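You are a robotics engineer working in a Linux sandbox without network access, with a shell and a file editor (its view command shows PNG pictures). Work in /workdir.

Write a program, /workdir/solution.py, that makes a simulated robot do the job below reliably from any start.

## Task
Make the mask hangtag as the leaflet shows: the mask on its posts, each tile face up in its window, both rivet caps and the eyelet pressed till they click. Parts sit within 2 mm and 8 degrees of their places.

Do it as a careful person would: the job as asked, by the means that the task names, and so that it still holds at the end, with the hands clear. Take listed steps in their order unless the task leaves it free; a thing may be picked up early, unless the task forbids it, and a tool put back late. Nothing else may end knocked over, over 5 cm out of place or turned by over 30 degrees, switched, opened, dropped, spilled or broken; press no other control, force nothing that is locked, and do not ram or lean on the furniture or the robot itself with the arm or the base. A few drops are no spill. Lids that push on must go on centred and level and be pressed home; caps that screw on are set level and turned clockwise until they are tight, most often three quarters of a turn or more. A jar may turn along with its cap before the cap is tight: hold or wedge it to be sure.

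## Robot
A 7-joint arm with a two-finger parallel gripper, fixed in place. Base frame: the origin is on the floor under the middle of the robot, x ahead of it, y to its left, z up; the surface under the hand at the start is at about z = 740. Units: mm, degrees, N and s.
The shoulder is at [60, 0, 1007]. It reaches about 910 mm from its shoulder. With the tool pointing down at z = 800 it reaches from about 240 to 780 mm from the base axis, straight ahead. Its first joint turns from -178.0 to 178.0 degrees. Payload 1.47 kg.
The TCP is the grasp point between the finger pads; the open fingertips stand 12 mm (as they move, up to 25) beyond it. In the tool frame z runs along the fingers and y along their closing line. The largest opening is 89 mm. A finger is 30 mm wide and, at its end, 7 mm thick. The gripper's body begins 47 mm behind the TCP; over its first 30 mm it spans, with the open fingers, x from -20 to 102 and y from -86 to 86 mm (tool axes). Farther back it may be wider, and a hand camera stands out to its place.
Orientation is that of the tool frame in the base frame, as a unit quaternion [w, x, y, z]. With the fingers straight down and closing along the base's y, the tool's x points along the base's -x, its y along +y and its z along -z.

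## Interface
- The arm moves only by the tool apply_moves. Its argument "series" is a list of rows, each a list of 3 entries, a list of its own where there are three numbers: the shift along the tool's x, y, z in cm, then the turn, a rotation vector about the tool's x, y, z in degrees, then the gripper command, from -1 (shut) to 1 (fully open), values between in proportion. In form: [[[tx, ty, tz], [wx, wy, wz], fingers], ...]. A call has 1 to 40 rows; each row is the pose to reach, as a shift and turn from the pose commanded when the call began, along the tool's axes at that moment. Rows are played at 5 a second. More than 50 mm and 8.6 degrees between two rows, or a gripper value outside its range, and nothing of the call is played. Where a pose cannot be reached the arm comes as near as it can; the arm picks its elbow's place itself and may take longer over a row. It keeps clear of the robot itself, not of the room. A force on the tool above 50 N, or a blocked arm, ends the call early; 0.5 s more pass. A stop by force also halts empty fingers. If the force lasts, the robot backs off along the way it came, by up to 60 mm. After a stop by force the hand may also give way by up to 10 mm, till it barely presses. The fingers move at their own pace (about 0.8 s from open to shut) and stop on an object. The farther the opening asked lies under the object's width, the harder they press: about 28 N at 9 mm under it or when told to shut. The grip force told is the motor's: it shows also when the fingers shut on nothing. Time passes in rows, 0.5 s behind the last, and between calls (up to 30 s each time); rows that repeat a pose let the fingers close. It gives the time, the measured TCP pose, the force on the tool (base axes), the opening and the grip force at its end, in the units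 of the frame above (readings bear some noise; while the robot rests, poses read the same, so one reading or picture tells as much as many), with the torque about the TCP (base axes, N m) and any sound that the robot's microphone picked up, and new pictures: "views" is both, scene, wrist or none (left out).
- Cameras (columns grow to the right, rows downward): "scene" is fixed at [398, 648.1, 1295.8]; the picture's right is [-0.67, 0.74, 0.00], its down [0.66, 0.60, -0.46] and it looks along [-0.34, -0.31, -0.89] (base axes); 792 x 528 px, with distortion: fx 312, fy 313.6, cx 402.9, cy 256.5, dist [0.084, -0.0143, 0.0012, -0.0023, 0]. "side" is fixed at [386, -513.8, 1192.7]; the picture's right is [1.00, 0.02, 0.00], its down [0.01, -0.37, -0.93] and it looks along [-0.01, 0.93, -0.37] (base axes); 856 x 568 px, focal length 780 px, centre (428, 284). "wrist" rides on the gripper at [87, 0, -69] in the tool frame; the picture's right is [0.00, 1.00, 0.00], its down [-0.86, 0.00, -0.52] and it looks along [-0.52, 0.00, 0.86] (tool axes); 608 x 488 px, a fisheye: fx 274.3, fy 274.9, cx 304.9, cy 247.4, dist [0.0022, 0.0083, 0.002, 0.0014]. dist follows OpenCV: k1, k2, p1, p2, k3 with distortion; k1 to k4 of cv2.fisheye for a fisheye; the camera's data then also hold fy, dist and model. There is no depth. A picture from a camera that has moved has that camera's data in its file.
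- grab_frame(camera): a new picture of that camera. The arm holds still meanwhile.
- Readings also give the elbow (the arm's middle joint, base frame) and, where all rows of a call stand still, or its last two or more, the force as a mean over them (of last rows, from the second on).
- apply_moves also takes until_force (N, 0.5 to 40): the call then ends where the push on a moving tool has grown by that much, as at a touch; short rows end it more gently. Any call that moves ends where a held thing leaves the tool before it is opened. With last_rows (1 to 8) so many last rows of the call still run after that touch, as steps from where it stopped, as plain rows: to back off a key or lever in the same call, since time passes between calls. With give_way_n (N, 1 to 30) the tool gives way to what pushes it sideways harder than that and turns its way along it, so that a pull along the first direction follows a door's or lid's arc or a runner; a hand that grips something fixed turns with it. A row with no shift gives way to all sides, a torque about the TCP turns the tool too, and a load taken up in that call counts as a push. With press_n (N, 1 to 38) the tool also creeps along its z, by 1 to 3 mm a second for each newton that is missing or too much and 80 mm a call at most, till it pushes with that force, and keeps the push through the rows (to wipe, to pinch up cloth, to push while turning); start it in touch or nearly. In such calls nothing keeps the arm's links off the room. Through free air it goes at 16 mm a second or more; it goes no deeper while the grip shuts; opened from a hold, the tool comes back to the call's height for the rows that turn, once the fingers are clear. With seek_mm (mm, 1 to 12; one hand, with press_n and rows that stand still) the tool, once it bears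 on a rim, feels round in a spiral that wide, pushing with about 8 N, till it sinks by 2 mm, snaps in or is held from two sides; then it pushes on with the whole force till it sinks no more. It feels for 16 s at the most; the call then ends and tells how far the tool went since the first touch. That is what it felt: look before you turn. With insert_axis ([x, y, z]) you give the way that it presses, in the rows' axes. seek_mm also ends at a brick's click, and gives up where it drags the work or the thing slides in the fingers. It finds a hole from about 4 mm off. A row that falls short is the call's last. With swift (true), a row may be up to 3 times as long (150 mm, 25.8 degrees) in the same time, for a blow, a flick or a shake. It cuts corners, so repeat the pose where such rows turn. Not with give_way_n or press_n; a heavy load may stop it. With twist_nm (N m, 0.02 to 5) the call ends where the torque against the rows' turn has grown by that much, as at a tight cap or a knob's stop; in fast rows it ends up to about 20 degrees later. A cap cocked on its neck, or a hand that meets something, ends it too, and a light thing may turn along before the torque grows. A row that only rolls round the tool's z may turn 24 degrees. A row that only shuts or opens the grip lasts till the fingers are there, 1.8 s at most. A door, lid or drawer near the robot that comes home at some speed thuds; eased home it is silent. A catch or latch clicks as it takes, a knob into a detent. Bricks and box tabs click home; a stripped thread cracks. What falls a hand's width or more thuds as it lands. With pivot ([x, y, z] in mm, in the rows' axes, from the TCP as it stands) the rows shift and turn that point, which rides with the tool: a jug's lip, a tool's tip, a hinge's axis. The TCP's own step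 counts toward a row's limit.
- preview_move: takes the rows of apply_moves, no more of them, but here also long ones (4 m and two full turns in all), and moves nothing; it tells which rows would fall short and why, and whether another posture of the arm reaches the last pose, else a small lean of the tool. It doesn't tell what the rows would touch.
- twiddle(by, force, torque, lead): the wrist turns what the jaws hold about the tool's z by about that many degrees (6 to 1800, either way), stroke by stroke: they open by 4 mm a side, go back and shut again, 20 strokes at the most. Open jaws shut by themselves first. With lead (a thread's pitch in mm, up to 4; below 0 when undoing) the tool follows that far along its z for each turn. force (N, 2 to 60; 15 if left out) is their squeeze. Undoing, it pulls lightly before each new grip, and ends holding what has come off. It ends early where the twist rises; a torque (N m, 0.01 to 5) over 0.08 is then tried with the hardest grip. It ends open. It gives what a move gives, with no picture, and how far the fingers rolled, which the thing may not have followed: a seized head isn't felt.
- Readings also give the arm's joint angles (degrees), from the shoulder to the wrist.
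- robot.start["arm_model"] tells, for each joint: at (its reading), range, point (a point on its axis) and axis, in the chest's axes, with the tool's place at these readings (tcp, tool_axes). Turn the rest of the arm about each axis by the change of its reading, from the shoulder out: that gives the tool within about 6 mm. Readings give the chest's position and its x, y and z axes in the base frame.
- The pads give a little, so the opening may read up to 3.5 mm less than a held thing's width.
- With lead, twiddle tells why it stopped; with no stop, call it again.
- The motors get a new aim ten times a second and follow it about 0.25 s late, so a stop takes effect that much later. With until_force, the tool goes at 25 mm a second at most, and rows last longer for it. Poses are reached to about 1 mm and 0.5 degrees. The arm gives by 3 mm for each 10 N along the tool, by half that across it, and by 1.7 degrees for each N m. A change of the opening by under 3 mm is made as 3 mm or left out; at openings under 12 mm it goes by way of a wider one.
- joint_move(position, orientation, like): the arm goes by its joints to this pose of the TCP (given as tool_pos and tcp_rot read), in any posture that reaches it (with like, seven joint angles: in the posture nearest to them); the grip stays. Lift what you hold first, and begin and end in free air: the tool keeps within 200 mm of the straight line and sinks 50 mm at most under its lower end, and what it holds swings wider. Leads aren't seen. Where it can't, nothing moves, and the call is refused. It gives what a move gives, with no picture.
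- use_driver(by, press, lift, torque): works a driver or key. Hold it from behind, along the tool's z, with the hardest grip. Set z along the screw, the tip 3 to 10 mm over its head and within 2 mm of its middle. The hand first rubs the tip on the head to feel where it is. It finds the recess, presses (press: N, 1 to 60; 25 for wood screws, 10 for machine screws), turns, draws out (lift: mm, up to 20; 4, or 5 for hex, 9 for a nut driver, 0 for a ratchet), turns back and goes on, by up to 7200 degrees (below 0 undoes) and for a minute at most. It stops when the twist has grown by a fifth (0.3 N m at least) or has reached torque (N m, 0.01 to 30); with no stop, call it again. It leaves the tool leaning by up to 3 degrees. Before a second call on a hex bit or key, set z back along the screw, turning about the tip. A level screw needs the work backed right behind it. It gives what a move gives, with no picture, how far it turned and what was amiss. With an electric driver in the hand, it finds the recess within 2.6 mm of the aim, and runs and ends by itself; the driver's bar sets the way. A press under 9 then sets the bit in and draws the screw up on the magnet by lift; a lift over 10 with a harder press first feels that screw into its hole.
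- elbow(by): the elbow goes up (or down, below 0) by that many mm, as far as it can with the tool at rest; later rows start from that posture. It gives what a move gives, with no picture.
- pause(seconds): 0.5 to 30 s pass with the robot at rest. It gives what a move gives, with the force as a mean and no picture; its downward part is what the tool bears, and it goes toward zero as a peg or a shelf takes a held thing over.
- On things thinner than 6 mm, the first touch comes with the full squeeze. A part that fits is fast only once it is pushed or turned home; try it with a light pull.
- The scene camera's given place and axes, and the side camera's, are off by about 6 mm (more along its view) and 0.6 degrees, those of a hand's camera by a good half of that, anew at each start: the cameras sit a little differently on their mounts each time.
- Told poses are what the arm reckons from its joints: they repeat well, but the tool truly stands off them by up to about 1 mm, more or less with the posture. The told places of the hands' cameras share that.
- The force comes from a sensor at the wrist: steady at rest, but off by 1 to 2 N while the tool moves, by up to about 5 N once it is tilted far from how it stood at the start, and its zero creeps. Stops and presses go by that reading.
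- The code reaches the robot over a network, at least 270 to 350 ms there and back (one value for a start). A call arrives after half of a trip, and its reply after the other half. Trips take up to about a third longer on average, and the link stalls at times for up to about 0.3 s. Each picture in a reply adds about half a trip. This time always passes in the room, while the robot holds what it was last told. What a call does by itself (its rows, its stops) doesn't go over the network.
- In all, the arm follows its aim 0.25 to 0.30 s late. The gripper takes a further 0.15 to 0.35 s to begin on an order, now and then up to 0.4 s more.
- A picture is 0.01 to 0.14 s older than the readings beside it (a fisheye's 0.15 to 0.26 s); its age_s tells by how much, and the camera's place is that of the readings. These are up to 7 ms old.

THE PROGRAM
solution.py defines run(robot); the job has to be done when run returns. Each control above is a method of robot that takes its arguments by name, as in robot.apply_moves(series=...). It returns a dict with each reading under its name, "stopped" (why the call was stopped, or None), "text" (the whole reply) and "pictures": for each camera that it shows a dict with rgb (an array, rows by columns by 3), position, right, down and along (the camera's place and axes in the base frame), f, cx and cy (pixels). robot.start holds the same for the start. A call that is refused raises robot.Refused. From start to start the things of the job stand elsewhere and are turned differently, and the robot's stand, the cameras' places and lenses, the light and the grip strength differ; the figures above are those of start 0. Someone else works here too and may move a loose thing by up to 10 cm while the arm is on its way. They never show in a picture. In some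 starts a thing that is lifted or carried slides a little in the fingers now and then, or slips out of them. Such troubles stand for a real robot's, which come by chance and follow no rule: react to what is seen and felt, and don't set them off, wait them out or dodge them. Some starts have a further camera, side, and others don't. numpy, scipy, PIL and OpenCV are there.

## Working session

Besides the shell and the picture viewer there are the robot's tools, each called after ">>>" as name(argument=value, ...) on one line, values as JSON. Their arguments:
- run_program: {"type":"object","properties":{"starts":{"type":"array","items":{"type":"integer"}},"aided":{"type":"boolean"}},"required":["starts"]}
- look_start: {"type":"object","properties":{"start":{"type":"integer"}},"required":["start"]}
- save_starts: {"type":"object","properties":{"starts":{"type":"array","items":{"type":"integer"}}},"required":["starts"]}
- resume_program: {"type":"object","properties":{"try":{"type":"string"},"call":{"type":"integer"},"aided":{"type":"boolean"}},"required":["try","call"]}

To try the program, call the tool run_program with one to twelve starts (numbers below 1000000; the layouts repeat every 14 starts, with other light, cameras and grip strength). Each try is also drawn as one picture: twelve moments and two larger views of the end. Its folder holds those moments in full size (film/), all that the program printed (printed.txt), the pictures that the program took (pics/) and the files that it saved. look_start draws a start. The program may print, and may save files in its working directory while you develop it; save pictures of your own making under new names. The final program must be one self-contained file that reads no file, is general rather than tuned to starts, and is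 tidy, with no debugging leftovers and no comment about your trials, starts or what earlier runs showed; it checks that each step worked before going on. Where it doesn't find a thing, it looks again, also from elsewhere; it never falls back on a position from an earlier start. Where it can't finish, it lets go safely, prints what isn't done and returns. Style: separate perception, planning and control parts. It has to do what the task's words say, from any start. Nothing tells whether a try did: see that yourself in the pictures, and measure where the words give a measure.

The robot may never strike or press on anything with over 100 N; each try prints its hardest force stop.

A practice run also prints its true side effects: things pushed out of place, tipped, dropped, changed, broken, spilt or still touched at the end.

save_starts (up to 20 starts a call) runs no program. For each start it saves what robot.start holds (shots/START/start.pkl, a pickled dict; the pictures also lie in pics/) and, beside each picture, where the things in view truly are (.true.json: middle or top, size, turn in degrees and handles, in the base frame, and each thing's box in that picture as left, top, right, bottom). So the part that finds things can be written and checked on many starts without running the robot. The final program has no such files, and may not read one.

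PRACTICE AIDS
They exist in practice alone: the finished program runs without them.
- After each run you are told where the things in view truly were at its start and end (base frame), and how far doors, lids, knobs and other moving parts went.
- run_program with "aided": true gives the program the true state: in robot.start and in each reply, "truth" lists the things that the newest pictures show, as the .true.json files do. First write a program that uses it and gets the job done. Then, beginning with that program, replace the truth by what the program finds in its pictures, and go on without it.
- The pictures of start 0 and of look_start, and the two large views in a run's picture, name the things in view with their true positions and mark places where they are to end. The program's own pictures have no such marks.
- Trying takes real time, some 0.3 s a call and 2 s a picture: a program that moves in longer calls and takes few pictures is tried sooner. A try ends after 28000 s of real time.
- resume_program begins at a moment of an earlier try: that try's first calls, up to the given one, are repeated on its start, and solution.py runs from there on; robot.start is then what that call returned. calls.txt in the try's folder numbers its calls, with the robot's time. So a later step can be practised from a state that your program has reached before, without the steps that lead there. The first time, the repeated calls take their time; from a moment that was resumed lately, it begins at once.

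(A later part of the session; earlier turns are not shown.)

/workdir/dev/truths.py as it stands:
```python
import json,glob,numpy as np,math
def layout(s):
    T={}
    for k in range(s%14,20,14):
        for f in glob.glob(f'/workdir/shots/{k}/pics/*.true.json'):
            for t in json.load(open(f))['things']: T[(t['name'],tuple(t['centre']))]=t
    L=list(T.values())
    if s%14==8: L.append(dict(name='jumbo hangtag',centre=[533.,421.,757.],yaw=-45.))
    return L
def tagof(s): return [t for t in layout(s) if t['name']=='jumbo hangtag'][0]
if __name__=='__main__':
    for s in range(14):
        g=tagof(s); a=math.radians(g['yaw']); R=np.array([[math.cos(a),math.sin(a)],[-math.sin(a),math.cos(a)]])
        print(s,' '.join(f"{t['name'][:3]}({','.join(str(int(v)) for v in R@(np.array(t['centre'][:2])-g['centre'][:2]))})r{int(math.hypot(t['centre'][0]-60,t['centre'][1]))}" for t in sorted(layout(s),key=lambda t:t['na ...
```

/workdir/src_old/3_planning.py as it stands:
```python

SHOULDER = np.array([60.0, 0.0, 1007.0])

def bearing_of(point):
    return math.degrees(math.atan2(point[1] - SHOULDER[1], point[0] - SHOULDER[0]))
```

```bash
cd /workdir; cat src/2_perception.py
```

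```text
# =============================================================================
# Perception
# =============================================================================

class View:
    """A picture of the fisheye wrist camera, placed in the base frame."""

    def __init__(self, picture, tool, opening, mount_error):
        self.picture, self.tool, self.opening = picture, tool, opening
        self.rgb = np.asarray(picture["rgb"], np.float32)
        self.grey = 20 * np.sqrt(cv2.cvtColor(self.rgb, cv2.COLOR_RGB2GRAY) + 4)
        left, _, right = np.linalg.svd(np.array([picture[key] for key in ("right", "down", "along")], float).T)
        self.told = Pose(np.array(picture["position"], float), left @ right)
        self.camera = self.told @ mount_error
        self.focal = np.array([picture["f"], picture.get("fy", picture["f"])], float)
        self.centre = np.array([picture["cx"], picture["cy"]], float)
        self.bend = np.r_[1.0, np.asarray(picture["dist"], float)]
        self.clear = np.zeros(self.grey.shape, np.uint8)
        cv2.circle(self.clear, tuple(int(v) for v in self.centre), int(1.09 * self.focal[0]), 1, -1)
        self.clear[:4], self.clear[-4:] = 0, 0
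        self._hide_hand()

    def _hide_hand(self):
        tip, inner = tip_reach(self.opening), self.opening / 2
        for side in (-1, 1):
            for half, near, far, low, high in ((16.5, -1.5, 10, tip + 1.5, tip - 48), (20, 2, 24, tip - 26, -60),
                                               (20, 10, 60, tip - 42, -60)):
                self._mark(self.tool.place([(x, side * (inner + y), z) for x in (-half, half)
                                            for y in (near, far) for z in (low, high)]), False)
        self.clear[int(self.centre[1] + 0.65 * self.focal[1]):] = 0

    def _mark(self, corners, seen):
        cv2.fillConvexPoly(self.clear, cv2.convexHull(self.project(corners).round().astype(np.int32)), int(seen))

    def marked(self, bodies, seen):
        """A copy in which these convex bodies, given by their corners, count as seen or as hidden."""
        view = copy.copy(self)
        view.clear = self.clear.copy()
        for corners in bodies:
            view._mark(corners, seen)
        return view

    def sees(self, pixels):
        return self.sample(self.clear, pixels[None], cv2.INTER_NEAREST)[0] > 0

    def project(self, points, camera=None):
        local = (camera or self.camera).local(points)
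        aside = np.hypot(local[..., 0], local[..., 1]) + 1e-9
        angle = np.arctan2(aside, local[..., 2])
        scale = angle * np.polynomial.polynomial.polyval(angle ** 2, self.bend) / aside
        return self.centre + self.focal * local[..., :2] * scale[..., None]

    def along_sight(self, point, z):
        """Where the line of sight through a point meets the height z."""
        sight = point - self.camera.pos
        return self.camera.pos + sight * (z - self.camera.pos[2]) / sight[2]

    def blur_at(self, point):
        """The size of a pixel there, in mm."""
        return float(np.linalg.norm(point - self.camera.pos)) / self.focal[0]

    @staticmethod
    def sample(image, pixels, method=cv2.INTER_CUBIC):
        return cv2.remap(image, pixels.astype(np.float32), None, method)

    def plan_view(self, image, frame, half, step):
        """The image laid onto a square round a frame's origin (columns x, rows y), and where it is clear."""
        ticks = np.arange(-half, half + 1) * step
        x, y = np.meshgrid(ticks, ticks)
        pixels = self.project(frame.place(np.dstack([x, y, 0 * x])))
        return self.sample(image, pixels, cv2.INTER_LINEAR), self.sample(self.clear, pixels, cv2.INTER_NEAREST) > 0


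@dataclass(frozen=True, eq=False)
class Trace:
    """Points of a model, each with the pixel where its edge or line is seen and the normal there."""
    view: View
    points: np.ndarray
    pixels: np.ndarray
    normals: np.ndarray
    sought: int

    def misses(self, pose, camera=None):
        return ((self.view.project(pose.place(self.points), camera) - self.pixels) * self.normals).sum(axis=1)


def trace_across(view, image, points, pixels, normals, kinds, reach):
    """Seek edges and lines within reach (pixels) across where they are expected."""
    step, margin = 0.25, 12
    offsets = np.arange(-round(reach / step) - margin, round(reach / step) + margin + 1) * step
    beside = normals[:, None, ::-1] * [1, -1]
    across = pixels[:, None] + offsets[None, :, None] * normals[:, None]
    profile = sum(view.sample(image, across + shift * beside) for shift in (-0.7, 0.0, 0.7)) / 3
    slope = gaussian_filter1d(profile, 0.6 / step, axis=1, order=1) / step
    dip = gaussian_filter1d(profile, 0.8 / step, axis=1, order=2, truncate=6) / step ** 2
    response = np.choose(kinds[:, None], (slope, dip, -dip))
    best = response[:, margin:-margin].argmax(axis=1) + margin
    before, peak, after = (response[np.arange(len(best)), best + k] for k in (-1, 0, 1))
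    found = offsets[best] + step * np.clip((after - before) / (2 * (2 * peak - before - after) + 1e-9), -1, 1)
    visible = view.sees(pixels)
    good = visible & (peak > 1.5) & (peak > before) & (peak > after)
    return Trace(view, points[good], (pixels + found[:, None] * normals)[good], normals[good], int(visible.sum()))


def trace_marks(view, marks, pose, reach):
    pixels = view.project(pose.place(marks.points))
    along = unit(view.project(pose.place(marks.points + 0.2 * marks.tangents)) - pixels)
    return trace_across(view, view.grey, marks.points, pixels, along[:, ::-1] * [-1, 1], marks.kinds, reach)


def trace_silhouette(view, rings, pose, reach):
    """Trace the outline of a brass or copper part by its colour."""
    points = np.vstack([lift(ellipse(2 * radius, 2 * radius, 48), z) for radius, z in rings])
    pixels = view.project(pose.place(points))
    rim = cv2.convexHull(pixels.astype(np.float32), returnPoints=False)[:, 0]
    points, pixels = points[rim], pixels[rim]
    ahead, behind = np.roll(pixels, -1, axis=0) - pixels, pixels - np.roll(pixels, 1, axis=0)
    normals = unit(ahead + behind)[:, ::-1] * [1, -1]
    normals *= np.sign((normals * (pixels - pixels.mean(axis=0))).sum())
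    around = view.sample(view.rgb, (pixels + 5 * normals)[None])[0]
    ground = np.clip(np.median(around[:, 0] / np.maximum(around[:, 2], 1)), 1.0, 2.2)
    pallor = ground * view.rgb[..., 2] - view.rgb[..., 0]
    return trace_across(view, pallor, points, pixels, normals, np.full(len(points), EDGE), reach)


def trace_part(view, part, pose, reach):
    return ([trace_silhouette(view, part.rings, pose, reach)] if part.rings else []) + (
        [trace_marks(view, FACE_MARKS[part], pose, reach)] if part.lines else [])


def settle(misses, start, spread, scatter, mean=0.0):
    """Robust least squares for numbers that lie within about spread of mean."""
    values, probe = np.array(start, float), 1e-3
    for _ in range(5):
        miss = misses(values)
        slopes = np.array([misses(values + probe * axis) - miss for axis in np.eye(len(values))]).T / probe
        weighted = slopes.T / (scatter ** 2 + miss ** 2)
        values -= np.linalg.solve(weighted @ slopes + np.diag(spread ** -2.0),
                                  weighted @ miss + (values - mean) * spread ** -2.0)
    return values


@dataclass(frozen=True, eq=False)
class Fit:
    """A measured pose, the number of model points that agree with it and their share of those in sight."""
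    pose: Pose
    count: int
    share: float


def fit_pose(tracer, guess, spread, reaches=(3.0, 2.0, 1.5)):
    """Refine a pose. tracer(pose, reach) gives traces; spread is how far the guess may be off."""
    change = np.zeros(6)
    for reach in reaches:
        traces = tracer(guess.nudged(change), reach)
        change = settle(lambda values: np.concatenate([trace.misses(guess.nudged(values)) for trace in traces]),
                        change, np.array(spread, float), 0.25 * reach)
    pose = guess.nudged(change)
    count = sum(int((np.abs(trace.misses(pose)) < 0.5).sum()) for trace in traces)
    return Fit(pose, count, count / max(1, sum(trace.sought for trace in traces)))


def draw(shapes, half_size, step, blur, ground):
    """A template in plan view, from (shade, curve, line width or 0 to fill)."""
    fine = 4
    half = np.ceil(np.asarray(half_size) / step).astype(int)
    canvas = np.full(tuple((2 * half[::-1] + 1) * fine), ground, np.float32)
    for shade, curve, width in shapes:
        corners = [(((curve / step + half + 0.5) * fine - 0.5) * 16).round().astype(np.int32)]
        if width:
            cv2.polylines(canvas, corners, False, shade, max(1, round(width / step * fine)), shift=4)
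        else:
            cv2.fillPoly(canvas, corners, shade, shift=4)
    small = cv2.resize(canvas, tuple(int(v) for v in 2 * half + 1), interpolation=cv2.INTER_AREA)
    return cv2.GaussianBlur(small, (0, 0), max(0.4, blur / step))


def match(view, image, template, step, centre, radius, yaws):
    """The best fit of a level template within radius of centre: its score and its pose."""
    corner = np.array(template.shape[::-1]) // 2
    slack = math.ceil(radius / step)
    half = int(np.linalg.norm(corner + slack)) + 1
    plan, clear = view.plan_view(image, Pose.flat(centre), half, step)
    if clear.mean() < 0.3:
        return 0.0, Pose.flat(centre)
    plan[~clear] = plan[clear].mean()
    best = (-1.0, None)
    for yaw in yaws:
        axes = turn(UP * yaw)[:2, :2]
        turned = cv2.warpAffine(plan, np.c_[axes, half - axes @ (corner + slack)],
                                tuple(int(v) for v in 2 * (corner + slack) + 1),
                                flags=cv2.INTER_LINEAR | cv2.WARP_INVERSE_MAP)
        _, score, _, spot = cv2.minMaxLoc(cv2.matchTemplate(turned, template, cv2.TM_CCOEFF_NORMED))
        if score > best[0]:
            best = (score, Pose.flat(centre + np.r_[axes @ (np.array(spot) - slack) * step, 0], yaw))
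    return best


def best_of(matches):
    return max(matches, key=lambda pair: pair[0], default=(0.0, None))


def peaks(score, spacing, floor, most):
    """The highest local maxima of a plan, as (column, row)."""
    top = (score >= cv2.dilate(score, np.ones((spacing, spacing), np.uint8))) & (score > floor)
    rows, columns = np.nonzero(top)
    return np.c_[columns, rows][np.argsort(-score[rows, columns])[:most]]


def spot_tag(view, z):
    """Roughly where the tag lies in a picture taken from afar, or None."""
    step, half = 5.0, 140
    below = np.r_[view.camera.pos[:2], z]
    plan, clear = view.plan_view(np.log(cv2.blur(view.rgb, (3, 3)) + 8), Pose.flat(below), half, step)
    blueness = plan[..., 2] - plan[..., 0]
    blueness = np.where(clear, blueness - np.median(blueness[clear]), 0).astype(np.float32)
    shapes = ([(0.0, JIG_OUTLINE, 0), (1.0, TAG_OUTLINE, 0)] + [(0.0, shape, 0) for shape in TAG_CUTOUTS]
              + [(0.55, np.array([(-55, 35), (0, 65), (0, 105), (-40, 105), (-55, 90)]), 0)])
    template = draw(shapes, (83, 133), 2.5, 2.5, 0.6)
    blue = np.sqrt(view.rgb[..., 2])
    spots = peaks(cv2.GaussianBlur(np.maximum(blueness, 0), (0, 0), 8), 21, 0.05, 5)
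    score, pose = best_of(match(view, blue, template, 2.5, below + np.r_[(spot - half) * step, 0], 60,
                                range(0, 360, 4)) for spot in spots)
    return pose if score > 0.5 else None


def measure_tag(view, guess, rough=False):
    """The tag's pose as this picture shows it, or None."""
    if rough:
        shapes = [(0.0, shape, 0) for shape in TAG_CUTOUTS + TAG_DIAMONDS] + [(0.0, s, 1.8) for s in TAG_STROKES]
        template = draw(shapes, (54, 104), 1.0, 0.8, 1.0)
        _, guess = best_of(match(view, view.grey, template, 1.0, guess.pos + UP * rise, 40,
                                 guess.yaw + np.arange(-8, 9)) for rise in range(-24, 25, 4))
    fit = fit_pose(lambda pose, reach: [trace_marks(view, TAG_MARKS, pose, reach)], guess,
                   (3, 3, 5, 0.5, 0.5, 2) if rough else (2, 2, 1, 0.15, 0.15, 0.5),
                   (6, 4, 2.5, 1.5) if rough else (4, 2.5, 1.5))
    return fit.pose if fit.count > 100 and fit.share > 0.55 else None


def calibrate(views, seen):
    """The camera's error of mounting and the tag's level pose, from the tag as seen at several headings.

    The tag's height is left as the camera sees it: only a touch can tell it from the camera's own.
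    """
    traces = [trace_marks(view, TAG_MARKS, pose, 1.5) for view, pose in zip(views, seen)]
    start = Pose.flat(np.mean([pose.pos for pose in seen], axis=0), seen[0].yaw)
    unmoved = Pose.flat((0, 0, 0))

    def unpack(values):
        return unmoved.nudged(values[:6]), start.nudged(np.r_[values[6:9], 0, 0, values[9]])

    def misses(values):
        mount, tag = unpack(values)
        return np.concatenate([trace.misses(tag, (trace.view.told @ mount).nudged(slip))
                               for trace, slip in zip(traces, values[10:].reshape(-1, 6))])

    spread = np.r_[[4] * 3, [0.5] * 3, [20] * 4, [0.4, 0.4, 0.4, 0.04, 0.04, 0.06] * len(views)]
    values = np.zeros(len(spread))
    for scatter in (4.0, 0.5):
        values = settle(misses, values, spread, scatter)
    return unpack(values)


def warmth(view, point):
    """An image in which brass and copper, also in glare, stand out from the ground round a point."""
    ring = view.project(point + lift(ellipse(50, 50)))
    colours = view.sample(view.rgb, ring[None], cv2.INTER_LINEAR)[0][view.sees(ring)]
    if not len(colours):
        return np.zeros_like(view.grey)
    red, blue = view.rgb[..., 0], view.rgb[..., 2]
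    excess = red - np.clip(np.median(colours[:, 0] / np.maximum(colours[:, 2], 1)), 1.0, 2.2) * blue
    glare = (red - 1.15 * np.percentile(colours[:, 0], 85)) * (red > 1.15 * blue)
    return np.clip(np.maximum(excess, glare * 1.5) / (red + 20), 0, 0.3).astype(np.float32)


def match_part(view, part, guess, radius, swing=180.0):
    """The best level fit of a part's look within radius and swing of a guess: its score and its pose."""
    step = 0.7 if part is MASK else 0.4
    blur = 0.7 * view.blur_at(guess.pos)
    if part.rings:
        rise = np.mean([z for _, z in part.rings[:2]])
        middle = guess.pos + UP * rise
        points = guess.pos + np.vstack([lift(ellipse(2 * size, 2 * size), z) for size, z in part.rings])
        shadow = np.array([view.along_sight(point, middle[2]) - middle for point in points], np.float32)[:, :2]
        template = draw([(1.0, cv2.convexHull(shadow.copy())[:, 0], 0)], [part.radius + 6] * 2, step, blur, 0.0)
        score, pose = match(view, warmth(view, middle), template, step, middle, radius, [0.0])
        pose = Pose.flat(pose.pos, guess.yaw)
    else:
        rise = part.height
        if part is MASK:
            shapes = [(0.0, part.outline, 0)] + [(1.0, line, 1.3) for _, line in part.lines]
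            template = draw(shapes, (20, 36), step, blur, 0.4)
        else:
            shapes = [(0.0, line, 1.1) for _, line in part.lines] + [(0.0, part.outline * 0.14, 0)]
            template = draw(shapes, np.abs(part.outline).max(axis=0) * 0.88, step, blur, 1.0)
        template -= cv2.GaussianBlur(template, (0, 0), 1.5 / step)
        detail = 2 * np.log(view.grey)
        detail -= cv2.GaussianBlur(detail, (0, 0), max(1.2, 1.5 / view.blur_at(guess.pos)))
        swing = min(swing, part.period / 2)
        yaws = guess.yaw + np.linspace(-swing, swing, int(swing / (1.5 if part is MASK else 3)) + 1)
        score, pose = match(view, np.clip(detail, -0.4, 0.4), template, step, guess.pos + UP * rise, radius, yaws)
    return score, pose.shifted(-UP * rise)


def fit_part(view, part, guess, shift=2.0, rise=0.3, tilt=0.3):
    """Refine a part's pose; the numbers tell how far the guess may be off."""
    spread = (shift, shift, rise, tilt, tilt, 5.0 if part.period else 0.01)
    return fit_pose(lambda pose, reach: trace_part(view, part, pose, reach), guess, spread,
                    (3.0, 2.0, 1.5) if part.rings else (2.0, 1.5, 1.5))


def tints(rgb):
    """Colours without their brightness: the log ratios of red to green and of green to blue."""
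    logs = np.log(rgb + 8)
    return logs[..., :2] - logs[..., 1:]


def tint_at(view, points):
    """The tints at those of the points that are in sight."""
    pixels = view.project(points)
    return tints(view.sample(view.rgb, pixels[None], cv2.INTER_LINEAR)[0][view.sees(pixels)])


def spot_colours(view, kinds, z, ground):
    """Places at about the height z that have the colour of a kind of part, as (part, point)."""
    step, half = 2.0, 120
    below = np.r_[view.camera.pos[:2], z]
    smooth = cv2.GaussianBlur(view.rgb, (0, 0), 1.0)
    detail = 2 * np.log(view.grey)
    detail = np.abs(detail - cv2.GaussianBlur(detail, (0, 0), 2.0))
    plan, clear = view.plan_view(np.dstack([tints(smooth) - ground, cv2.GaussianBlur(detail, (0, 0), 1.5)])
                                 .astype(np.float32), Pose.flat(below), half, step)
    weight = clear * np.minimum(1.0, 2 * np.linalg.norm(plan[..., :2], axis=-1) + 6 * plan[..., 2])
    for part in kinds:
        likeness = weight * np.exp(-((plan[..., :2] - part.tint) ** 2).sum(axis=-1)
                                   / (2 * (0.24 if part is EYELET else 0.17) ** 2))
        if part in (MASK, OVAL):
            likeness *= np.minimum(1.0, 12 * plan[..., 2])
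        size = part.radius / step / 2.5
        blob = cv2.GaussianBlur(likeness, (0, 0), size) - cv2.GaussianBlur(likeness, (0, 0), 3 * size)
        for spot in peaks(blob, 11, 0.12, 5):
            yield part, below + np.r_[(spot - half) * step, 0]


@dataclass(frozen=True, eq=False)
class Sighting:
    part: Part
    pose: Pose
    score: float


def recognise(view, part, guess, radius, swing=180.0):
    """A part that lies face up near a guess, or None."""
    score, pose = match_part(view, part, guess, radius, swing)
    if score < (0.82 if part.rings else 0.5):
        return None
    fit = fit_part(view, part, pose, rise=2.0 if part is MASK else 0.3)
    if fit.count < 24 or fit.share < (0.4 if part.rings else 0.7):
        return None
    return Sighting(part, Pose.flat(fit.pose.pos, fit.pose.yaw), score)


def measure_held(view, part, expected):
    """The pose of the part between the fingers, or None if it does not sit about as expected."""
    view = view.marked([expected.place(1.6 * part.hull - 0.3 * part.height * UP)], True)
    guesses = [expected, match_part(view, part, expected, 6, 6)[1]]
    fit = max((fit_part(view, part, guess) for guess in guesses), key=lambda found: found.count)
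    free = fit_part(view, part, fit.pose, 3, 3, 5)  #DBG
    say('held', view.tool.local(fit.pose.pos) - view.tool.local(expected.pos), 'yaw %.1f' % wrap(fit.pose.yaw - expected.yaw), fit.count, '%.2f' % fit.share, 'free', view.tool.local(free.pose.pos) - view.tool.local(expected.pos), turn_vector(view.tool.axes.T @ free.pose.axes @ expected.axes.T @ view.tool.axes), free.count)  #DBG
    if fit.share < (0.35 if part.rings else 0.6) or np.linalg.norm(fit.pose.pos - expected.pos) > 4:
        return None
    return fit.pose


def top_points(outline, frame):
    """Points that cover a level convex face."""
    rim = closed(outline)
    rim = np.vstack([np.linspace(start, end, math.ceil(np.linalg.norm(end - start) / 2.5), endpoint=False)
                     for start, end in zip(rim[:-1], rim[1:])])
    scales = np.linspace(1, 0, math.ceil(np.linalg.norm(outline, axis=1).max() / 5), endpoint=False)
    return frame.place(lift(np.vstack([rim * scale for scale in scales])))


class Bench:
    """What is known of the work place: the tag, the loose parts and the steps that are done."""

    def __init__(self, tag, views):
        self.tag, self.table = tag, tag.pos[2] - TAG_OVER_TABLE
        around = tag.place(lift(ellipse(240, 300, 64), -TAG_OVER_TABLE))
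        self.ground = np.median(np.vstack([tint_at(view, around) for view in views]), axis=0)
        self.loose, self.done, self.views = [], [], []
        self.rest = None        # where the raised rest is, on which the mask waits

    def seat(self, step):
        return self.tag @ step.seat

    def needed(self, part):
        return sum(step.part is part and step not in self.done for step in STEPS)

    def known(self, part):
        return [seen for seen in self.loose if seen.part is part]

    def nearest(self, part, pose):
        return min(self.known(part), key=lambda seen: apart(seen.pose.pos, pose.pos), default=None)

    def floor(self, point):
        """The height of what a part lies on at this place."""
        local = self.tag.local(point)
        if inside(TAG_OUTLINE, local, 3):
            return self.table + TAG_OVER_TABLE
        return self.table + (JIG_OVER_TABLE if inside(JIG_OUTLINE, local) else 0)

    def forget(self, sighting):
        self.loose = [seen for seen in self.loose if seen is not sighting]

    def note(self, sighting):
        """Enter a loose part in place of what was known of it or of its spot."""
        self.loose = [seen for seen in self.loose if apart(seen.pose.pos, sighting.pose.pos) > 11
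                      and (seen.part is not sighting.part or seen.part is CAP)] + [sighting]
        if sighting.part is MASK and sighting.pose.pos[2] > self.floor(sighting.pose.pos) + REST_OVER_TABLE / 2:
            self.rest = self.rest or Pose.flat(sighting.pose.pos - UP * 7, self.tag.yaw)

    def finish(self, step):
        self.done.append(step)
        self.loose = [seen for seen in self.loose if self.needed(seen.part)]

    def observe(self, view):
        """Enter the loose parts that a picture shows."""
        self.views = self.views[-23:] + [view]
        found = []
        for part, point in spot_colours(view, [kind for kind in KINDS if self.needed(kind)], self.table + 8,
                                        self.ground):
            if np.linalg.norm(point - view.camera.pos) > 265 or any(
                    apart(point, seen.pose.pos) < seen.part.radius for seen in found):
                continue
            sighting = self._examine(view, part, point)
            if sighting and all(apart(sighting.pose.pos, self.seat(step).pos) > 9 or step.part is MASK
                                for step in self.done):
                found.append(sighting)
        for sighting in sorted(found, key=lambda seen: seen.score):
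            self.note(sighting)

    def _examine(self, view, part, point):
        rise, sightings = 0.7 * part.height, []
        for level in (0.0, JIG_OVER_TABLE, TAG_OVER_TABLE):
            guess = Pose.flat(view.along_sight(point, self.table + level + rise) - UP * rise)
            if abs(self.floor(guess.pos) - guess.pos[2]) < 1 or (part is MASK and level == TAG_OVER_TABLE):
                sightings.append(recognise(view, part, guess, 20 if part is MASK else 7))
        return max(filter(None, sightings), key=lambda seen: seen.score, default=None)

    def update_tag(self, view, hiding=()):
        """Measure the tag anew, as it has a little play in its jig; tell whether that worked."""
        bodies = [self.seat(step).place(step.part.hull) for step in self.done] + list(hiding)
        pose = measure_tag(view.marked(bodies, False), self.tag)
        if pose is not None:
            self.tag = Pose.flat(pose.pos, pose.yaw)
        return pose is not None

    def is_seated(self, view, step):
        """Whether a picture shows the step's part down in its seat."""
        part, seat = step.part, self.seat(step)
        fits = [fit_part(view, part, guess, 1.0, 1.0, 3.0) for guess in (seat, match_part(view, part, seat, 6, 9)[1])]
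        fit = max(fits, key=lambda found: found.count)
        off = seat.inverse() @ fit.pose
        say('seated?', step.name, off.pos, 'yaw %.1f tilt %.1f' % (off.yaw, off.tilt), fit.count, '%.2f' % fit.share)  #DBG
        return bool(fit.count >= 18 and fit.share > (0.35 if part.rings else 0.6) and np.linalg.norm(off.pos) < 1.7
                    and (part.rings or off.tilt < 3.5) and abs(off.yaw) < 6)

    def is_bare(self, point, radius):
        """Whether a recent picture shows nothing but the table round a point."""
        disc = point + lift(np.vstack([ellipse(size, size) for size in np.linspace(10, 2 * radius, 6)]))
        for view in reversed(self.views):
            tint = tint_at(view, disc)
            if len(tint) == len(disc) and np.linalg.norm(point - view.camera.pos) < 300:
                return (np.linalg.norm(tint - self.ground, axis=1) < 0.13).mean() > 0.95
        return False

    def obstacles(self, but=None, jig=True):
        """Points on top of everything that fingertips must keep off."""
        faces = [(seen.part.outline, seen.pose.shifted(UP * seen.part.height)) for seen in self.loose
                 if seen is not but]
        faces += [(step.part.outline, self.seat(step).shifted(UP * step.part.height)) for step in self.done]
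        faces += [(ellipse(4, 4, 6), self.tag @ Pose.flat((*post, POST_HEIGHT))) for post in POSTS]
        if jig:
            faces += [(JIG_OUTLINE, self.tag.shifted(UP * (JIG_OVER_TABLE - TAG_OVER_TABLE))),
                      (FENCE_OUTLINE, self.tag)]
        if self.rest:
            faces.append((REST_OUTLINE, self.rest))
        return np.vstack([top_points(outline, frame) for outline, frame in faces])
```

```bash
cd /workdir; cat src/3_planning.py src/4_control.py
```

```text
# =============================================================================
# Planning
# =============================================================================

CRUISE = 66.0           # the TCP's height over the table at which a held part clears everything
RELEASE = 6.0           # how much wider than a part the fingers open to let go of it
LEAFLET_FOOT, LEAFLET_LEAN = 125.0, 0.5     # the leaflet stands behind the jig and leans back


@dataclass(frozen=True, eq=False)
class Grasp:
    """How a part is held: the hand's heading in the part's frame, its pitch and its fingertips' height."""
    part: Part
    grip: float
    pitch: float
    tip: float
    spare: float = RELEASE      # how much wider than the part the fingers stand before they close

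    @property
    def width(self):
        return self.part.span(self.grip)[1]

    @property
    def opening(self):
        return self.width + self.spare

    def tips(self, pose):
        """The middle of the fingertips. A pitched hand takes the part near their lower corner."""
        return (pose.place(self.part.span(self.grip)[0]) + direction(pose.yaw + self.grip) * 7 * np.sign(self.pitch)
                + UP * (self.tip + FINGER_WIDTH / 2 * abs(math.sin(math.radians(self.pitch)))))

    def stance(self, pose):
        heading = pose.yaw + self.grip
        return Stance.at(self.tips(pose) - hand_axes(heading, self.pitch)[:, 2] * tip_reach(self.width),
                         heading, self.pitch)


@dataclass(frozen=True, eq=False)
class Carry:
    """A planned grasp and the pose to which it brings the part: its seat, or a better place on the table."""
    cost: float
    grasp: Grasp
    goal: Pose
    to_seat: bool


def cheapest(options):
    return min(options, key=lambda option: option[0], default=(math.inf, None))


def strain(bench, stance, opening):
    """How awkward a stance is; infinite if the arm cannot take it or the hand's body has no room."""
    pose = stance.pose
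    along = pose.axes[:, 2]
    flange = stance.pos - along * WRIST_BEHIND_TCP - SHOULDER
    stretch = np.linalg.norm(flange - WRIST_OFFSET * unit(flange - along * (flange @ along)))
    knuckle = 60 + 0.3 * opening
    body = pose.place([(x, side * y, -47) for x, y in ((102, 30), (20, knuckle), (-20, knuckle)) for side in (-1, 1)])
    foot = max(LEAFLET_FOOT, bench.tag.local(stance.pos + along * 25)[1] + 30)
    overlap = (bench.tag.local(body)[:, 1] - foot - LEAFLET_LEAN * (body[:, 2] - bench.table)).max()
    lean = abs(stance.pitch)
    if (abs(stance.roll) > 150 - lean or not 170 + 9 * lean < stretch < ARM_STRETCH or overlap > 10
            or body[:, 2].min() < bench.table + 40):
        return math.inf
    return (max(0.0, abs(stance.roll) - 80) / 35) ** 2 + lean / 5 + max(0.0, overlap + 15) / 5


def finger_gap(grasp, pose, obstacles):
    """The least room that the fingers have beside them."""
    obstacles = obstacles[obstacles[:, 2] > pose.pos[2] + grasp.tip - 0.5]
    x, y, _ = np.abs(Pose.flat(grasp.tips(pose), pose.yaw + grasp.grip).local(obstacles)).T
    inner, outer = grasp.width / 2, grasp.opening / 2 + FINGER_THICKNESS
    gaps = np.hypot(np.maximum(x - FINGER_WIDTH / 2 - abs(grasp.pitch) / 5, 0),
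                    np.maximum(np.maximum(inner - y, y - outer), 0))
    return float(gaps.min(initial=50.0))


def hold_cost(bench, grasp, pose, obstacles):
    cost = strain(bench, grasp.stance(pose), grasp.opening)
    if cost == math.inf:
        return cost
    gap = finger_gap(grasp, pose, obstacles)
    return cost + max(0.0, 5 - gap) ** 2 / 4 if gap > 1 else math.inf


def near_to(obstacles, pose):
    return obstacles[np.linalg.norm(obstacles[:, :2] - pose.pos[:2], axis=1) < 70]


def best_pick(bench, grasp, pose, obstacles):
    """The best of the grasps that are alike by the part's symmetry, with its cost."""
    tip = max(grasp.tip, bench.floor(pose.pos) + 0.8 - pose.pos[2])
    options = [(extra, replace(grasp, grip=grasp.grip + turned, spare=spare, tip=tip))
               for turned in grasp.part.turns for spare, extra in ((14, 0), (9, 1), (5.5, 3))]
    return cheapest((extra + hold_cost(bench, option, pose, obstacles), option) for extra, option in options)


def seatings(bench, step):
    """The grasps in which a step's part can be fitted, each with its cost and the hand's heading at the seat."""
    part, seat = step.part, bench.seat(step)
    obstacles = near_to(bench.obstacles(jig=False, but=bench.nearest(part, seat)), seat)
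    for rank, grip in enumerate(part.grips):
        for pitch in (0, -6, 6, -10, 10) if part.rings else (0,):
            grasp = Grasp(part, grip, pitch, part.tip)
            cost, heading = cheapest((hold_cost(bench, replace(grasp, grip=grip + turned), seat, obstacles),
                                      seat.yaw + grip + turned) for turned in part.turns)
            if cost < math.inf:
                yield cost + (4 if part is OVAL else 0.3) * rank, grasp, heading


def plan_fitting(bench, step, pose, ways, obstacles):
    """The best carry straight from a pose to the step's seat, with its cost."""
    options = []
    for seat_cost, way, heading in ways:
        cost, grasp = best_pick(bench, way, pose, obstacles)
        if cost < math.inf:
            goal = Pose.flat(bench.seat(step).pos, heading - grasp.grip)
            options.append((cost + seat_cost, Carry(cost + seat_cost, grasp, goal, True)))
    return cheapest(options)


def free_spots(bench, part, near, but=None):
    """Bare places on the table with room for the fingers all round, the nearest first."""
    obstacles = bench.obstacles(but)[::3, :2]
    spots = [bench.tag.place((x, y, -TAG_OVER_TABLE)) for x in range(-360, 361, 20) for y in range(-150, 41, 20)]
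    for spot in sorted(spots, key=lambda spot: apart(spot, near)):
        if (360 < apart(spot, SHOULDER) < 660 and np.linalg.norm(obstacles - spot[:2], axis=1).min() > part.radius + 30
                and bench.is_bare(spot, part.radius + 20)):
            yield spot


def plan_shift(bench, step, sighting, ways, obstacles):
    """The best carry to a place and turn on the table from which the part is easier to fit, with its cost."""
    part, options = step.part, []
    picks = [best_pick(bench, Grasp(part, grip, pitch, tip), sighting.pose, obstacles) for grip in part.grips
             for pitch in (0, -8, 8, -14, 14, -20, -26, -32)
             for tip in ((min(part.tip, 4.0), max(part.tip, part.height - 3.5)) if not pitch else (min(part.tip, 1.5),))]
    picks = sorted((pick for pick in picks if pick[0] < math.inf), key=lambda pick: pick[0])[:4]
    for spot in itertools.islice(free_spots(bench, part, sighting.pose.pos, sighting), 0, 9, 4):
        for yaw in range(0, 360, 20):
            goal = Pose.flat(spot, yaw)
            cost, grasp = cheapest((cost + strain(bench, grasp.stance(goal), grasp.opening), grasp)
                                   for cost, grasp in picks)
            if cost < math.inf:
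                cost += min(20.0, plan_fitting(bench, step, goal, ways, obstacles[:0])[0]) + 6
                options.append((cost, Carry(cost, grasp, goal, False)))
        if options:
            break
    return cheapest(options)


def plan_carry(bench, step, sighting):
    """The next carry for a step's part, or None if it cannot be taken where it lies."""
    ways = list(seatings(bench, step))
    obstacles = near_to(bench.obstacles(sighting), sighting.pose)
    direct = plan_fitting(bench, step, sighting.pose, ways, obstacles)
    if direct[0] < 8 or not ways:
        return direct[1]
    return cheapest([direct, plan_shift(bench, step, sighting, ways, obstacles)])[1]


def in_the_open(bench, stance, z):
    """The nearest stance at the height z in which the hand can turn clear of the leaflet and of the arm's reach."""
    pos = np.r_[stance.pos[:2], z] - bench.tag.axes[:, 1] * max(0.0, bench.tag.local(stance.pos)[1] - 45)
    return replace(stance, pos=pos - direction(bearing_of(pos)) * max(0.0, apart(pos, SHOULDER) - 680))


def route(bench, start, goal):
    """The stances of a way that goes up, turns in the open, and comes down."""
    z = max(bench.table + CRUISE, min(start.pos[2], goal.pos[2]))
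    over = [stance.raised(max(0.0, z - stance.pos[2])) for stance in (start, goal)]
    if apart(start.pos, goal.pos) < 25 and abs(start.heading - goal.heading) < 20:
        return [over[0], over[1], goal]
    return [over[0]] + [in_the_open(bench, stance, stance.pos[2]) for stance in over] + [over[1], goal]


def lookout(bench, spot, heading, height=120.0):
    """A stance from which the camera sees a spot well."""
    stance = Stance.at(spot + direction(heading) * 47, heading)
    stance = in_the_open(bench, stance, bench.table + height)
    return replace(stance, heading=stance.heading + stance.roll - np.clip(stance.roll, -135, 135))


def survey_stances(bench):
    """Stances that look over the table round the jig."""
    spots = [(-90, 40), (-270, 40), (-270, -130), (-90, -130), (90, -130), (270, -130), (270, 40), (90, 40)]
    return [lookout(bench, bench.tag.place((x, y, 0)), bench.tag.yaw - 90) for x, y in spots]


def search_stances(bench, near):
    """Stances for finding a lost part: round its last place, then over the whole table from other sides."""
    around = [lookout(bench, near, bearing_of(near) + side) for side in (-180, -70, -290)]
    spots = sorted((bench.tag.place((x, y, 0)) for x in range(-380, 381, 190) for y in (120, -30, -180)),
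                   key=lambda spot: apart(spot, near))
    return (around + sorted(survey_stances(bench), key=lambda stance: apart(stance.pos, near))
            + [lookout(bench, spot, bearing_of(spot) + side) for side in (-60, -300) for spot in spots])


# =============================================================================
# Control
# =============================================================================

class Mishap(Exception):
    """Something went otherwise than planned, and can be tried again."""


class Arm:
    """Moves the hand through stances, and keeps track of the pose that the robot aims at."""

    def __init__(self, robot):
        self.robot, self.reply = robot, robot.start
        self.mount_error = Pose.flat((0, 0, 0))
        self.opening = FULL_OPENING
        self.load = 0.0         # the width of the part that the fingers hold
        self.clicks = 0
        self._take_stock(bearing_of(self.pose.pos) - 180 - self.reply["joint angles"][6])

    @property
    def pose(self):
        w, *xyz = self.reply["tcp_rot"]
        return Pose(np.array(self.reply["tool_pos"], float), Rotation.from_quat([*xyz, w]).as_matrix())

    @property
    def width(self):
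        return float(self.reply["width"])

    def view(self):
        if "wrist" not in self.reply["pictures"]:
            self._play([self.stance], views="wrist")
        return View(self.reply["pictures"]["wrist"], self.pose, self.width, self.mount_error)

    def _take_stock(self, near_heading):
        """Take the measured pose as the one that the robot aims at."""
        self.aim = self.pose
        heading = math.degrees(math.atan2(-self.aim.axes[0, 1], self.aim.axes[1, 1]))
        pitch = math.degrees(math.asin(self.aim.axes[:, 2] @ direction(heading)))
        self.stance = Stance(self.aim.pos, near_heading + wrap(heading - near_heading), pitch)

    def _rows(self, goal, start, step):
        """Evenly spaced stances after start, up to goal."""
        count = max(1, math.ceil(max(np.linalg.norm(goal.pos - start.pos) / step,
                                     math.hypot(goal.heading - start.heading, goal.pitch - start.pitch) / 7.5)))
        return [Stance(start.pos + (goal.pos - start.pos) * share,
                       start.heading + (goal.heading - start.heading) * share,
                       start.pitch + (goal.pitch - start.pitch) * share) for share in np.arange(1, count + 1) / count]

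    def _play(self, stances, views="none", **options):
        """Play one call; tell whether it was stopped early."""
        start, before = self.aim, self.stance
        rows = [[(start.local(stance.pos) / 10).tolist(), turn_vector(start.axes.T @ stance.pose.axes).tolist(),
                 2 * self.opening / FULL_OPENING - 1] for stance in stances]
        self.reply = self.robot.apply_moves(series=rows, views=views, **options)
        self.clicks += sum(line.count("snap") + line.count("click") for line in self.reply["text"].split("\n")
                           if line.startswith("heard"))
        self.stance, self.aim = stances[-1], stances[-1].pose
        stopped, short = bool(self.reply["stopped"]), "out of reach" in self.reply["text"]
        if stopped and "until_force" in options:
            way = unit(self.aim.pos - start.pos)
            self.stance = replace(self.stance, pos=start.pos + way * (way @ (self.pose.pos - start.pos)))
            self.aim = self.stance.pose
        elif stopped or short or "press_n" in options:
            self._take_stock((before.heading + self.stance.heading) / 2)
        if self.load and self.width < self.load - 4:
            raise Mishap("the part slipped out of the fingers")
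        if short or (stopped and not options):
            raise Mishap(self.reply["stopped"] or "a pose was out of reach")
        return stopped

    def move(self, *stances, step=45.0, look=False):
        """Go through these stances in straight lines, halting briefly at each."""
        rows = [self.stance]
        for stance in stances:
            if np.linalg.norm(stance.pos - rows[-1].pos) > 0.1 or abs(stance.heading - rows[-1].heading) > 0.05 or (
                    abs(stance.pitch - rows[-1].pitch) > 0.05):
                upright = apart(stance.pos, rows[-1].pos) < 5
                rows += self._rows(stance, rows[-1], min(step, 20.0) if upright else step) + [stance]
        rows = rows[1:] + rows[-1:]
        while len(rows) > 40 or np.ptp([row.heading for row in rows] + [self.stance.heading]) > 160:
            self._play(rows[:20])
            rows = rows[20:]
        self._play(rows, "wrist" if look else "none")

    def touch(self, stance, force):
        """Go straight toward a stance until something pushes back; tell whether it did."""
        step = max(1.0, np.linalg.norm(stance.pos - self.stance.pos) / 38)
        return self._play(self._rows(stance, self.stance, max(step, 2.0)) + [stance], until_force=force)

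    def press(self, force, seek=None):
        """Push straight down, first feeling round for a hole if asked; tell whether the feeling ended by itself."""
        options = {"seek_mm": seek} if seek else {}
        return self._play([self.stance] * (2 if seek else 8), press_n=force,
                          insert_axis=(-self.aim.axes[2]).tolist(), **options)

    def set_fingers(self, opening):
        self.load, self.opening = 0.0, opening
        self._play([self.stance] * 5)

    def grip(self, width):
        """Shut the fingers on a part of this width."""
        self.set_fingers(0.0)
        if abs(self.width - width) > 2.5:
            raise Mishap(f"the fingers closed to {self.width:.0f} mm, not to {width:.0f} mm")
        self.load = width

    @property
    def twisted(self):
        return abs(self.reply["joint angles"][2]) > 20

    def untwist(self):
        """Bring the elbow back on top, with the hand where it is."""
        x, y, z, w = Rotation.from_matrix(self.stance.pose.axes).as_quat()
        like = [bearing_of(self.stance.pos), 15, 0, 120, 0, 45, self.stance.roll]
        try:
            self.reply = self.robot.joint_move(position=self.stance.pos.tolist(), orientation=[w, x, y, z], like=like)
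        except self.robot.Refused:
            return
        self.aim = self.stance.pose
        if self.reply["stopped"]:
            self._take_stock(self.stance.heading)
            raise Mishap(self.reply["stopped"])
```

```bash
cd /workdir; cat src/5_job.py; cat dev/spy.py dev/lib.py
```

```text
# =============================================================================
# The job
# =============================================================================

TABLE_HEIGHT = 740.0        # roughly; a touch on the tag tells it exactly


class Stuck(Exception):
    """The work cannot go on."""


def sight_tag(arm):
    """Find the tag from afar, looking round if need be."""
    for bearing in (None, 45, 0, -45, 90):
        if bearing is not None:
            arm.move(Stance.at(SHOULDER + direction(bearing) * 400, bearing - 90), look=True)
        pose = spot_tag(arm.view(), TABLE_HEIGHT + TAG_OVER_TABLE)
        if pose is not None:
            yield pose


def set_up(arm):
    """Find the tag, calibrate the wrist camera on it and feel its height."""
    for rough in sight_tag(arm):
        views, seen = [], []
        for roll in np.array([130, 65, 0, -65, -130]) * (1 if arm.stance.roll > 0 else -1):
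            heading = bearing_of(rough.pos) - 180 - roll
            arm.move(Stance.at(rough.pos + direction(heading) * 30 + UP * 90, heading), look=True)
            view = arm.view()
            pose = measure_tag(view, rough, rough=True)
            if pose is not None:
                views.append(view)
                seen.append(pose)
            if len(views) == 3:
                break
        else:
            continue
        mount, tag = calibrate(views, seen)
        over = Stance.at(tag.place((0, 30, tip_reach(20) + 20)), tag.yaw - 90)
        arm.opening = 20.0
        arm.move(over.raised(40), over)
        if not arm.touch(over.raised(-40), 2.5):
            raise Stuck("the fingertips did not meet the tag where it was seen")
        rise = arm.pose.pos[2] - tip_reach(20) - tag.pos[2]
        arm.mount_error = mount.shifted(views[0].told.axes.T @ (UP * rise))
        say('tag', tag.pos + UP * rise, 'mount', arm.mount_error.pos)  #DBG
        arm.robot.log[0]['cal'] = (arm.mount_error.pos, arm.mount_error.axes, tag.pos + UP * rise, tag.yaw)  #DBG
        return Bench(tag.shifted(UP * rise), [View(v.picture, v.tool, v.opening, arm.mount_error) for v in views])
    raise Stuck("the tag was not found")


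class Assembly:
    """Carries out the leaflet's steps."""

    def __init__(self, arm, bench):
        self.arm, self.bench = arm, bench
        self.last_place = bench.tag.pos     # where the part in work was last seen or held

    def travel(self, goal, opening=None):
        """Go to a stance, with the fingers opening on the way if asked, and take a picture there."""
        arm, bench = self.arm, self.bench
        if opening is not None:
            arm.move(arm.stance.raised(max(0.0, bench.table + CRUISE - arm.stance.pos[2])))
            arm.opening = opening
            if arm.twisted:
                arm.move(in_the_open(bench, arm.stance, bench.table + 120))
                arm.untwist()
        arm.move(*route(bench, arm.stance, goal), step=35.0 if arm.load else 45.0, look=True)
        return arm.view()

    def survey(self):
        """Look over the table until the whole kit has been seen."""
        for stance in survey_stances(self.bench):
            self.bench.observe(self.travel(stance, FULL_OPENING))
            if all(len(self.bench.known(part)) >= self.bench.needed(part) for part in KINDS):
                break
        for seen in self.bench.loose: say(seen.part.name, seen.pose.pos, round(seen.pose.yaw), '%.2f' % seen.score)  #DBG

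    def find(self, part):
        for stance in search_stances(self.bench, self.last_place):
            if self.bench.known(part):
                break
            self.bench.observe(self.travel(stance, FULL_OPENING))
        if not self.bench.known(part):
            raise Stuck(f"no {part.name} was found lying face up")
        return self.bench.nearest(part, self.bench.tag)

    def pick(self, step):
        """Take the step's part; give the planned carry and the part's pose in the hand."""
        arm, bench, part = self.arm, self.bench, step.part
        sighting = self.find(part)
        self.last_place = sighting.pose.pos
        carry = plan_carry(bench, step, sighting)
        if carry is None:
            bench.forget(sighting)
            raise Mishap("there is no way to take it where it lies")
        grasp = carry.grasp
        say('plan', 'seat' if carry.to_seat else 'shift', 'cost %.1f grip %d pitch %d tip %.1f spare %.1f rolls %d %d' % (carry.cost, grasp.grip, grasp.pitch, grasp.tip, grasp.spare, grasp.stance(sighting.pose).roll, grasp.stance(carry.goal).roll), sighting.pose.pos, carry.goal.pos)  #DBG
        view = self.travel(grasp.stance(sighting.pose).raised(45), grasp.opening)
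        bench.forget(sighting)
        bench.observe(view)
        sighting = recognise(view, part, sighting.pose, 8, 10)
        if sighting is None:
            raise Mishap("it no longer lies where it was seen")
        bench.note(sighting)
        pose = sighting.pose
        if finger_gap(grasp, pose, near_to(bench.obstacles(sighting), pose)) < 0.5:
            raise Mishap("something lies in the fingers' way")
        stance = grasp.stance(pose)
        bench.forget(sighting)
        arm.move(stance.raised(45), stance.raised(part.height + 4 - grasp.tip))
        if arm.touch(stance, 4.0):
            say('touched at', arm.pose.pos - stance.pos)  #DBG
            if arm.pose.pos[2] > stance.pos[2] + 3:
                raise Mishap("the fingers came down on something")
            arm.move(arm.stance.raised(1.5))
        arm.grip(grasp.width)
        held = arm.pose.inverse() @ pose
        square = stance.pose.inverse() @ pose
        return carry, Pose(np.array([held.pos[0], square.pos[1], held.pos[2]]), square.axes)

    def stance_for(self, goal, held):
        """The stance that brings the held part to a pose."""
        stance = self.arm.stance
        heading = stance.heading + wrap(goal.yaw - (stance.pose @ held).yaw)
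        return Stance.at(goal.pos - hand_axes(heading, self.pitch) @ held.pos, heading, self.pitch)

    def lay_down(self, part, goal, held):
        """Set the held part down on the table."""
        stance = self.stance_for(goal, held)
        self.travel(stance.raised(22))
        self.arm.touch(stance.raised(-4), 3.0)
        self.release(14.0)
        self.last_place = goal.pos
        self.bench.note(Sighting(part, goal, 0.0))

    def release(self, spare):
        self.arm.set_fingers(self.arm.width + spare)
        self.arm.move(self.arm.stance.raised(16))

    def insert(self, step, goal, held):
        """Bring the held part down into its seat, feeling for it if it meets the rim."""
        arm, bench, part = self.arm, self.bench, step.part
        turned = Pose.flat((0, 0, 0), goal.yaw - bench.seat(step).yaw)
        for width in (3, 5):
            above = self.stance_for(bench.seat(step) @ turned, held).raised(step.entry + 9)
            view = self.travel(above) if width == 3 else (arm.move(arm.stance.raised(8), above, look=True) or arm.view())
            bench.update_tag(view, [(arm.pose @ held).place(part.hull)])
            pose = measure_held(view, part, arm.pose @ held)
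            if pose is None:
                raise Mishap("it has shifted in the fingers")
            held = arm.pose.inverse() @ pose
            seated = self.stance_for(bench.seat(step) @ turned, held)
            arm.move(seated.raised(step.entry + 2.5), step=4.0)
            arm.touch(seated.raised(-2), 3.0)
            say('touch', arm.pose.pos - seated.pos)  #DBG
            if arm.pose.pos[2] - seated.pos[2] < 0.55 * step.entry:
                return
            found = arm.press(6.0, seek=width)
            say('seek', found, arm.pose.pos - seated.pos)  #DBG
            if found or arm.pose.pos[2] - seated.pos[2] < 0.55 * step.entry:
                return
        raise Mishap("it does not go into its seat")

    def press_home(self, step):
        """Push on a cap or the eyelet with the shut fingertips."""
        arm, bench = self.arm, self.bench
        top = bench.seat(step).pos + UP * step.part.height
        heading, pitch = arm.stance.heading, self.pitch
        axes = hand_axes(heading, pitch)
        stance = Stance.at(top - axes @ (np.sign(pitch) * 11, 0, tip_reach(0)), heading, pitch)
        arm.move(stance.raised(14))
        arm.set_fingers(0.0)
        arm.touch(stance.raised(-3), 3.0)
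        say('top touch', arm.pose.pos - stance.pos)  #DBG
        arm.press(30.0)
        say('top press', arm.pose.pos - stance.pos, arm.clicks)  #DBG
        arm.move(stance.raised(14))

    def check(self, step):
        """Look whether a step's part is in its seat."""
        view = self.travel(self.arm.stance.raised(self.bench.table + 85 - self.arm.stance.pos[2]), 60.0)
        self.bench.update_tag(view, [self.bench.seat(step).place(step.part.hull)])
        if self.bench.is_seated(view, step):
            return True
        self.bench.observe(view)
        return False

    def attempt(self, step):
        """Make one carry for a step; tell whether the step is done by it."""
        arm = self.arm
        carry, held = self.pick(step)
        self.held, self.pitch = held, carry.grasp.pitch
        if not carry.to_seat:
            self.lay_down(step.part, carry.goal, held)
            return False
        clicks = arm.clicks
        self.insert(step, carry.goal, held)
        self.last_place = self.bench.seat(step).pos
        if step.clicks and arm.clicks == clicks:
            arm.press(15.0)
            say('grip press', arm.pose.pos, arm.clicks - clicks)  #DBG
        self.release(RELEASE)
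        if step.clicks and arm.clicks == clicks:
            self.press_home(step)
        return self.check(step) and (arm.clicks > clicks or not step.clicks)

    def recover(self, step):
        """Free the hand after a mishap."""
        arm, bench = self.arm, self.bench
        if arm.load and arm.width > arm.load - 4:
            spot = next(free_spots(bench, step.part, arm.pose.pos), None)
            if spot is not None:
                heading = bearing_of(spot) - 180
                self.lay_down(step.part, Pose.flat(spot, (arm.pose @ self.held).yaw + heading - arm.stance.heading), self.held)
                return
        if arm.load:
            self.last_place = arm.pose.pos
        elif arm.opening == 0:
            self.release(8.0)
        arm.load = 0.0

    def carry_out(self, step):
        say('=====', step.name); self.arm.robot.tag = step.name  #DBG
        trouble = None
        for _ in range(12):
            try:
                if trouble:
                    trouble = None
                    self.recover(step)
                if self.attempt(step):
                    self.bench.finish(step)
                    return
            except Mishap as mishap:
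                print(f"{step.name}: {mishap}; trying again")
                trouble = mishap
        raise Stuck(f"the {step.name} could not be fitted")


def run(robot):
    arm = Arm(robot)
    work = Assembly(arm, set_up(arm))
    work.survey()
    for step in STEPS:
        work.carry_out(step)

import pickle,time
np.set_printoptions(precision=1,suppress=True,linewidth=200)
class Spy:
    def __init__(s,robot): s.r=robot; s.start=robot.start; s.Refused=robot.Refused; s.log=[dict(robot.start,call='start',kw={})]; s.tag=''
    def __getattr__(s,name):
        f=getattr(s.r,name)
        def call(**kw):
            rep=f(**kw); d={k:v for k,v in rep.items() if k not in('scene','wrist','side')}; d.update(call=name,kw=kw,tag=s.tag); s.log.append(d)
            x=[l for l in rep['text'].split('\n') if l.startswith(('heard','out of','the tool went')) or l.startswith('stopped') and 'as much as was asked' not in l]
            if x: say('   ',[l[:110] for l in x],rep['width'])
            return rep
        return call
    def save(s):
        for d in s.log:
            for k in('scene','wrist','side'): d.pop(k,None)
        pickle.dump(s.log,open('log.pkl','wb'))
SPY=[]
def say(*a):
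    with open('notes.txt','a') as f: print(len(SPY[0].log)-1,*a,file=f)
_run=run
_print=print
def print(*a,**k):
    if 'file' not in k: say('>>>',*a)
    _print(*a,**k)
def run(robot):
    spy=Spy(robot); SPY.append(spy)
    try: (globals().get('work') or _run)(spy)
    finally: spy.save()
import glob,pickle,sys,time
def say(*a): print(*a)
exec("".join(open(f).read() for f in sorted(glob.glob("/workdir/src/*.py"))))
from truths import layout,tagof
from cam import save,grid,load
np.set_printoptions(precision=2,suppress=True,linewidth=200)
I=Pose.flat((0,0,0))
def mkview(l,mount=I):
    q=l['tcp_rot']; return View(l['pictures']['wrist'],Pose(np.array(l['tool_pos'],float),Rotation.from_quat([*q[1:],q[0]]).as_matrix()),l['width'],mount)
def overlay(v,traces,pose,centre,half=40,f=5,gain=1.3):
    u,w=v.project(centre).astype(int); M=np.array([[f,0,(half-u+.5)*f-.5],[0,f,(half-w+.5)*f-.5]],float)
    im=cv2.warpAffine(np.clip(v.rgb*gain,0,255),M,(2*half*f,2*half*f),flags=cv2.INTER_CUBIC).clip(0,255).astype(np.uint8)
    for t in traces:
        for P,c in ((t.pixels,(0,255,0)),(v.project(pose.place(t.points)),(0,0,255))):
            for q in P@M[:,:2].T+M[:,2]: cv2.circle(im,(int(round(q[0])),int(round(q[1]))),1,c,-1)
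    return im
RUNS=['007_start1','007_start2']+['008_start%d'%k for k in range(4,15)]
NAMES={p.name:p for p in TILES+(CAP,EYELET)}; NAMES['chipboard mask']=MASK
def data(r,kinds=('survey','hover')):
    L=load(r); mp,ma,tp,ty=L[0]['cal']; m=Pose(mp,ma); tag=Pose.flat(tp,ty)
    T=[(NAMES[t['name']],Pose.flat([*t['centre'][:2],tp[2]-15+(14 if 'mask' in t['name'] else 0)],t['yaw'])) for t in L[0]['T'] if t['name'] in NAMES]
    V=[(l['tag'],mkview(l,m)) for l in L if l.get('tag','').split(' ')[0] in kinds and l['pictures']]
    return tag,T,V
```

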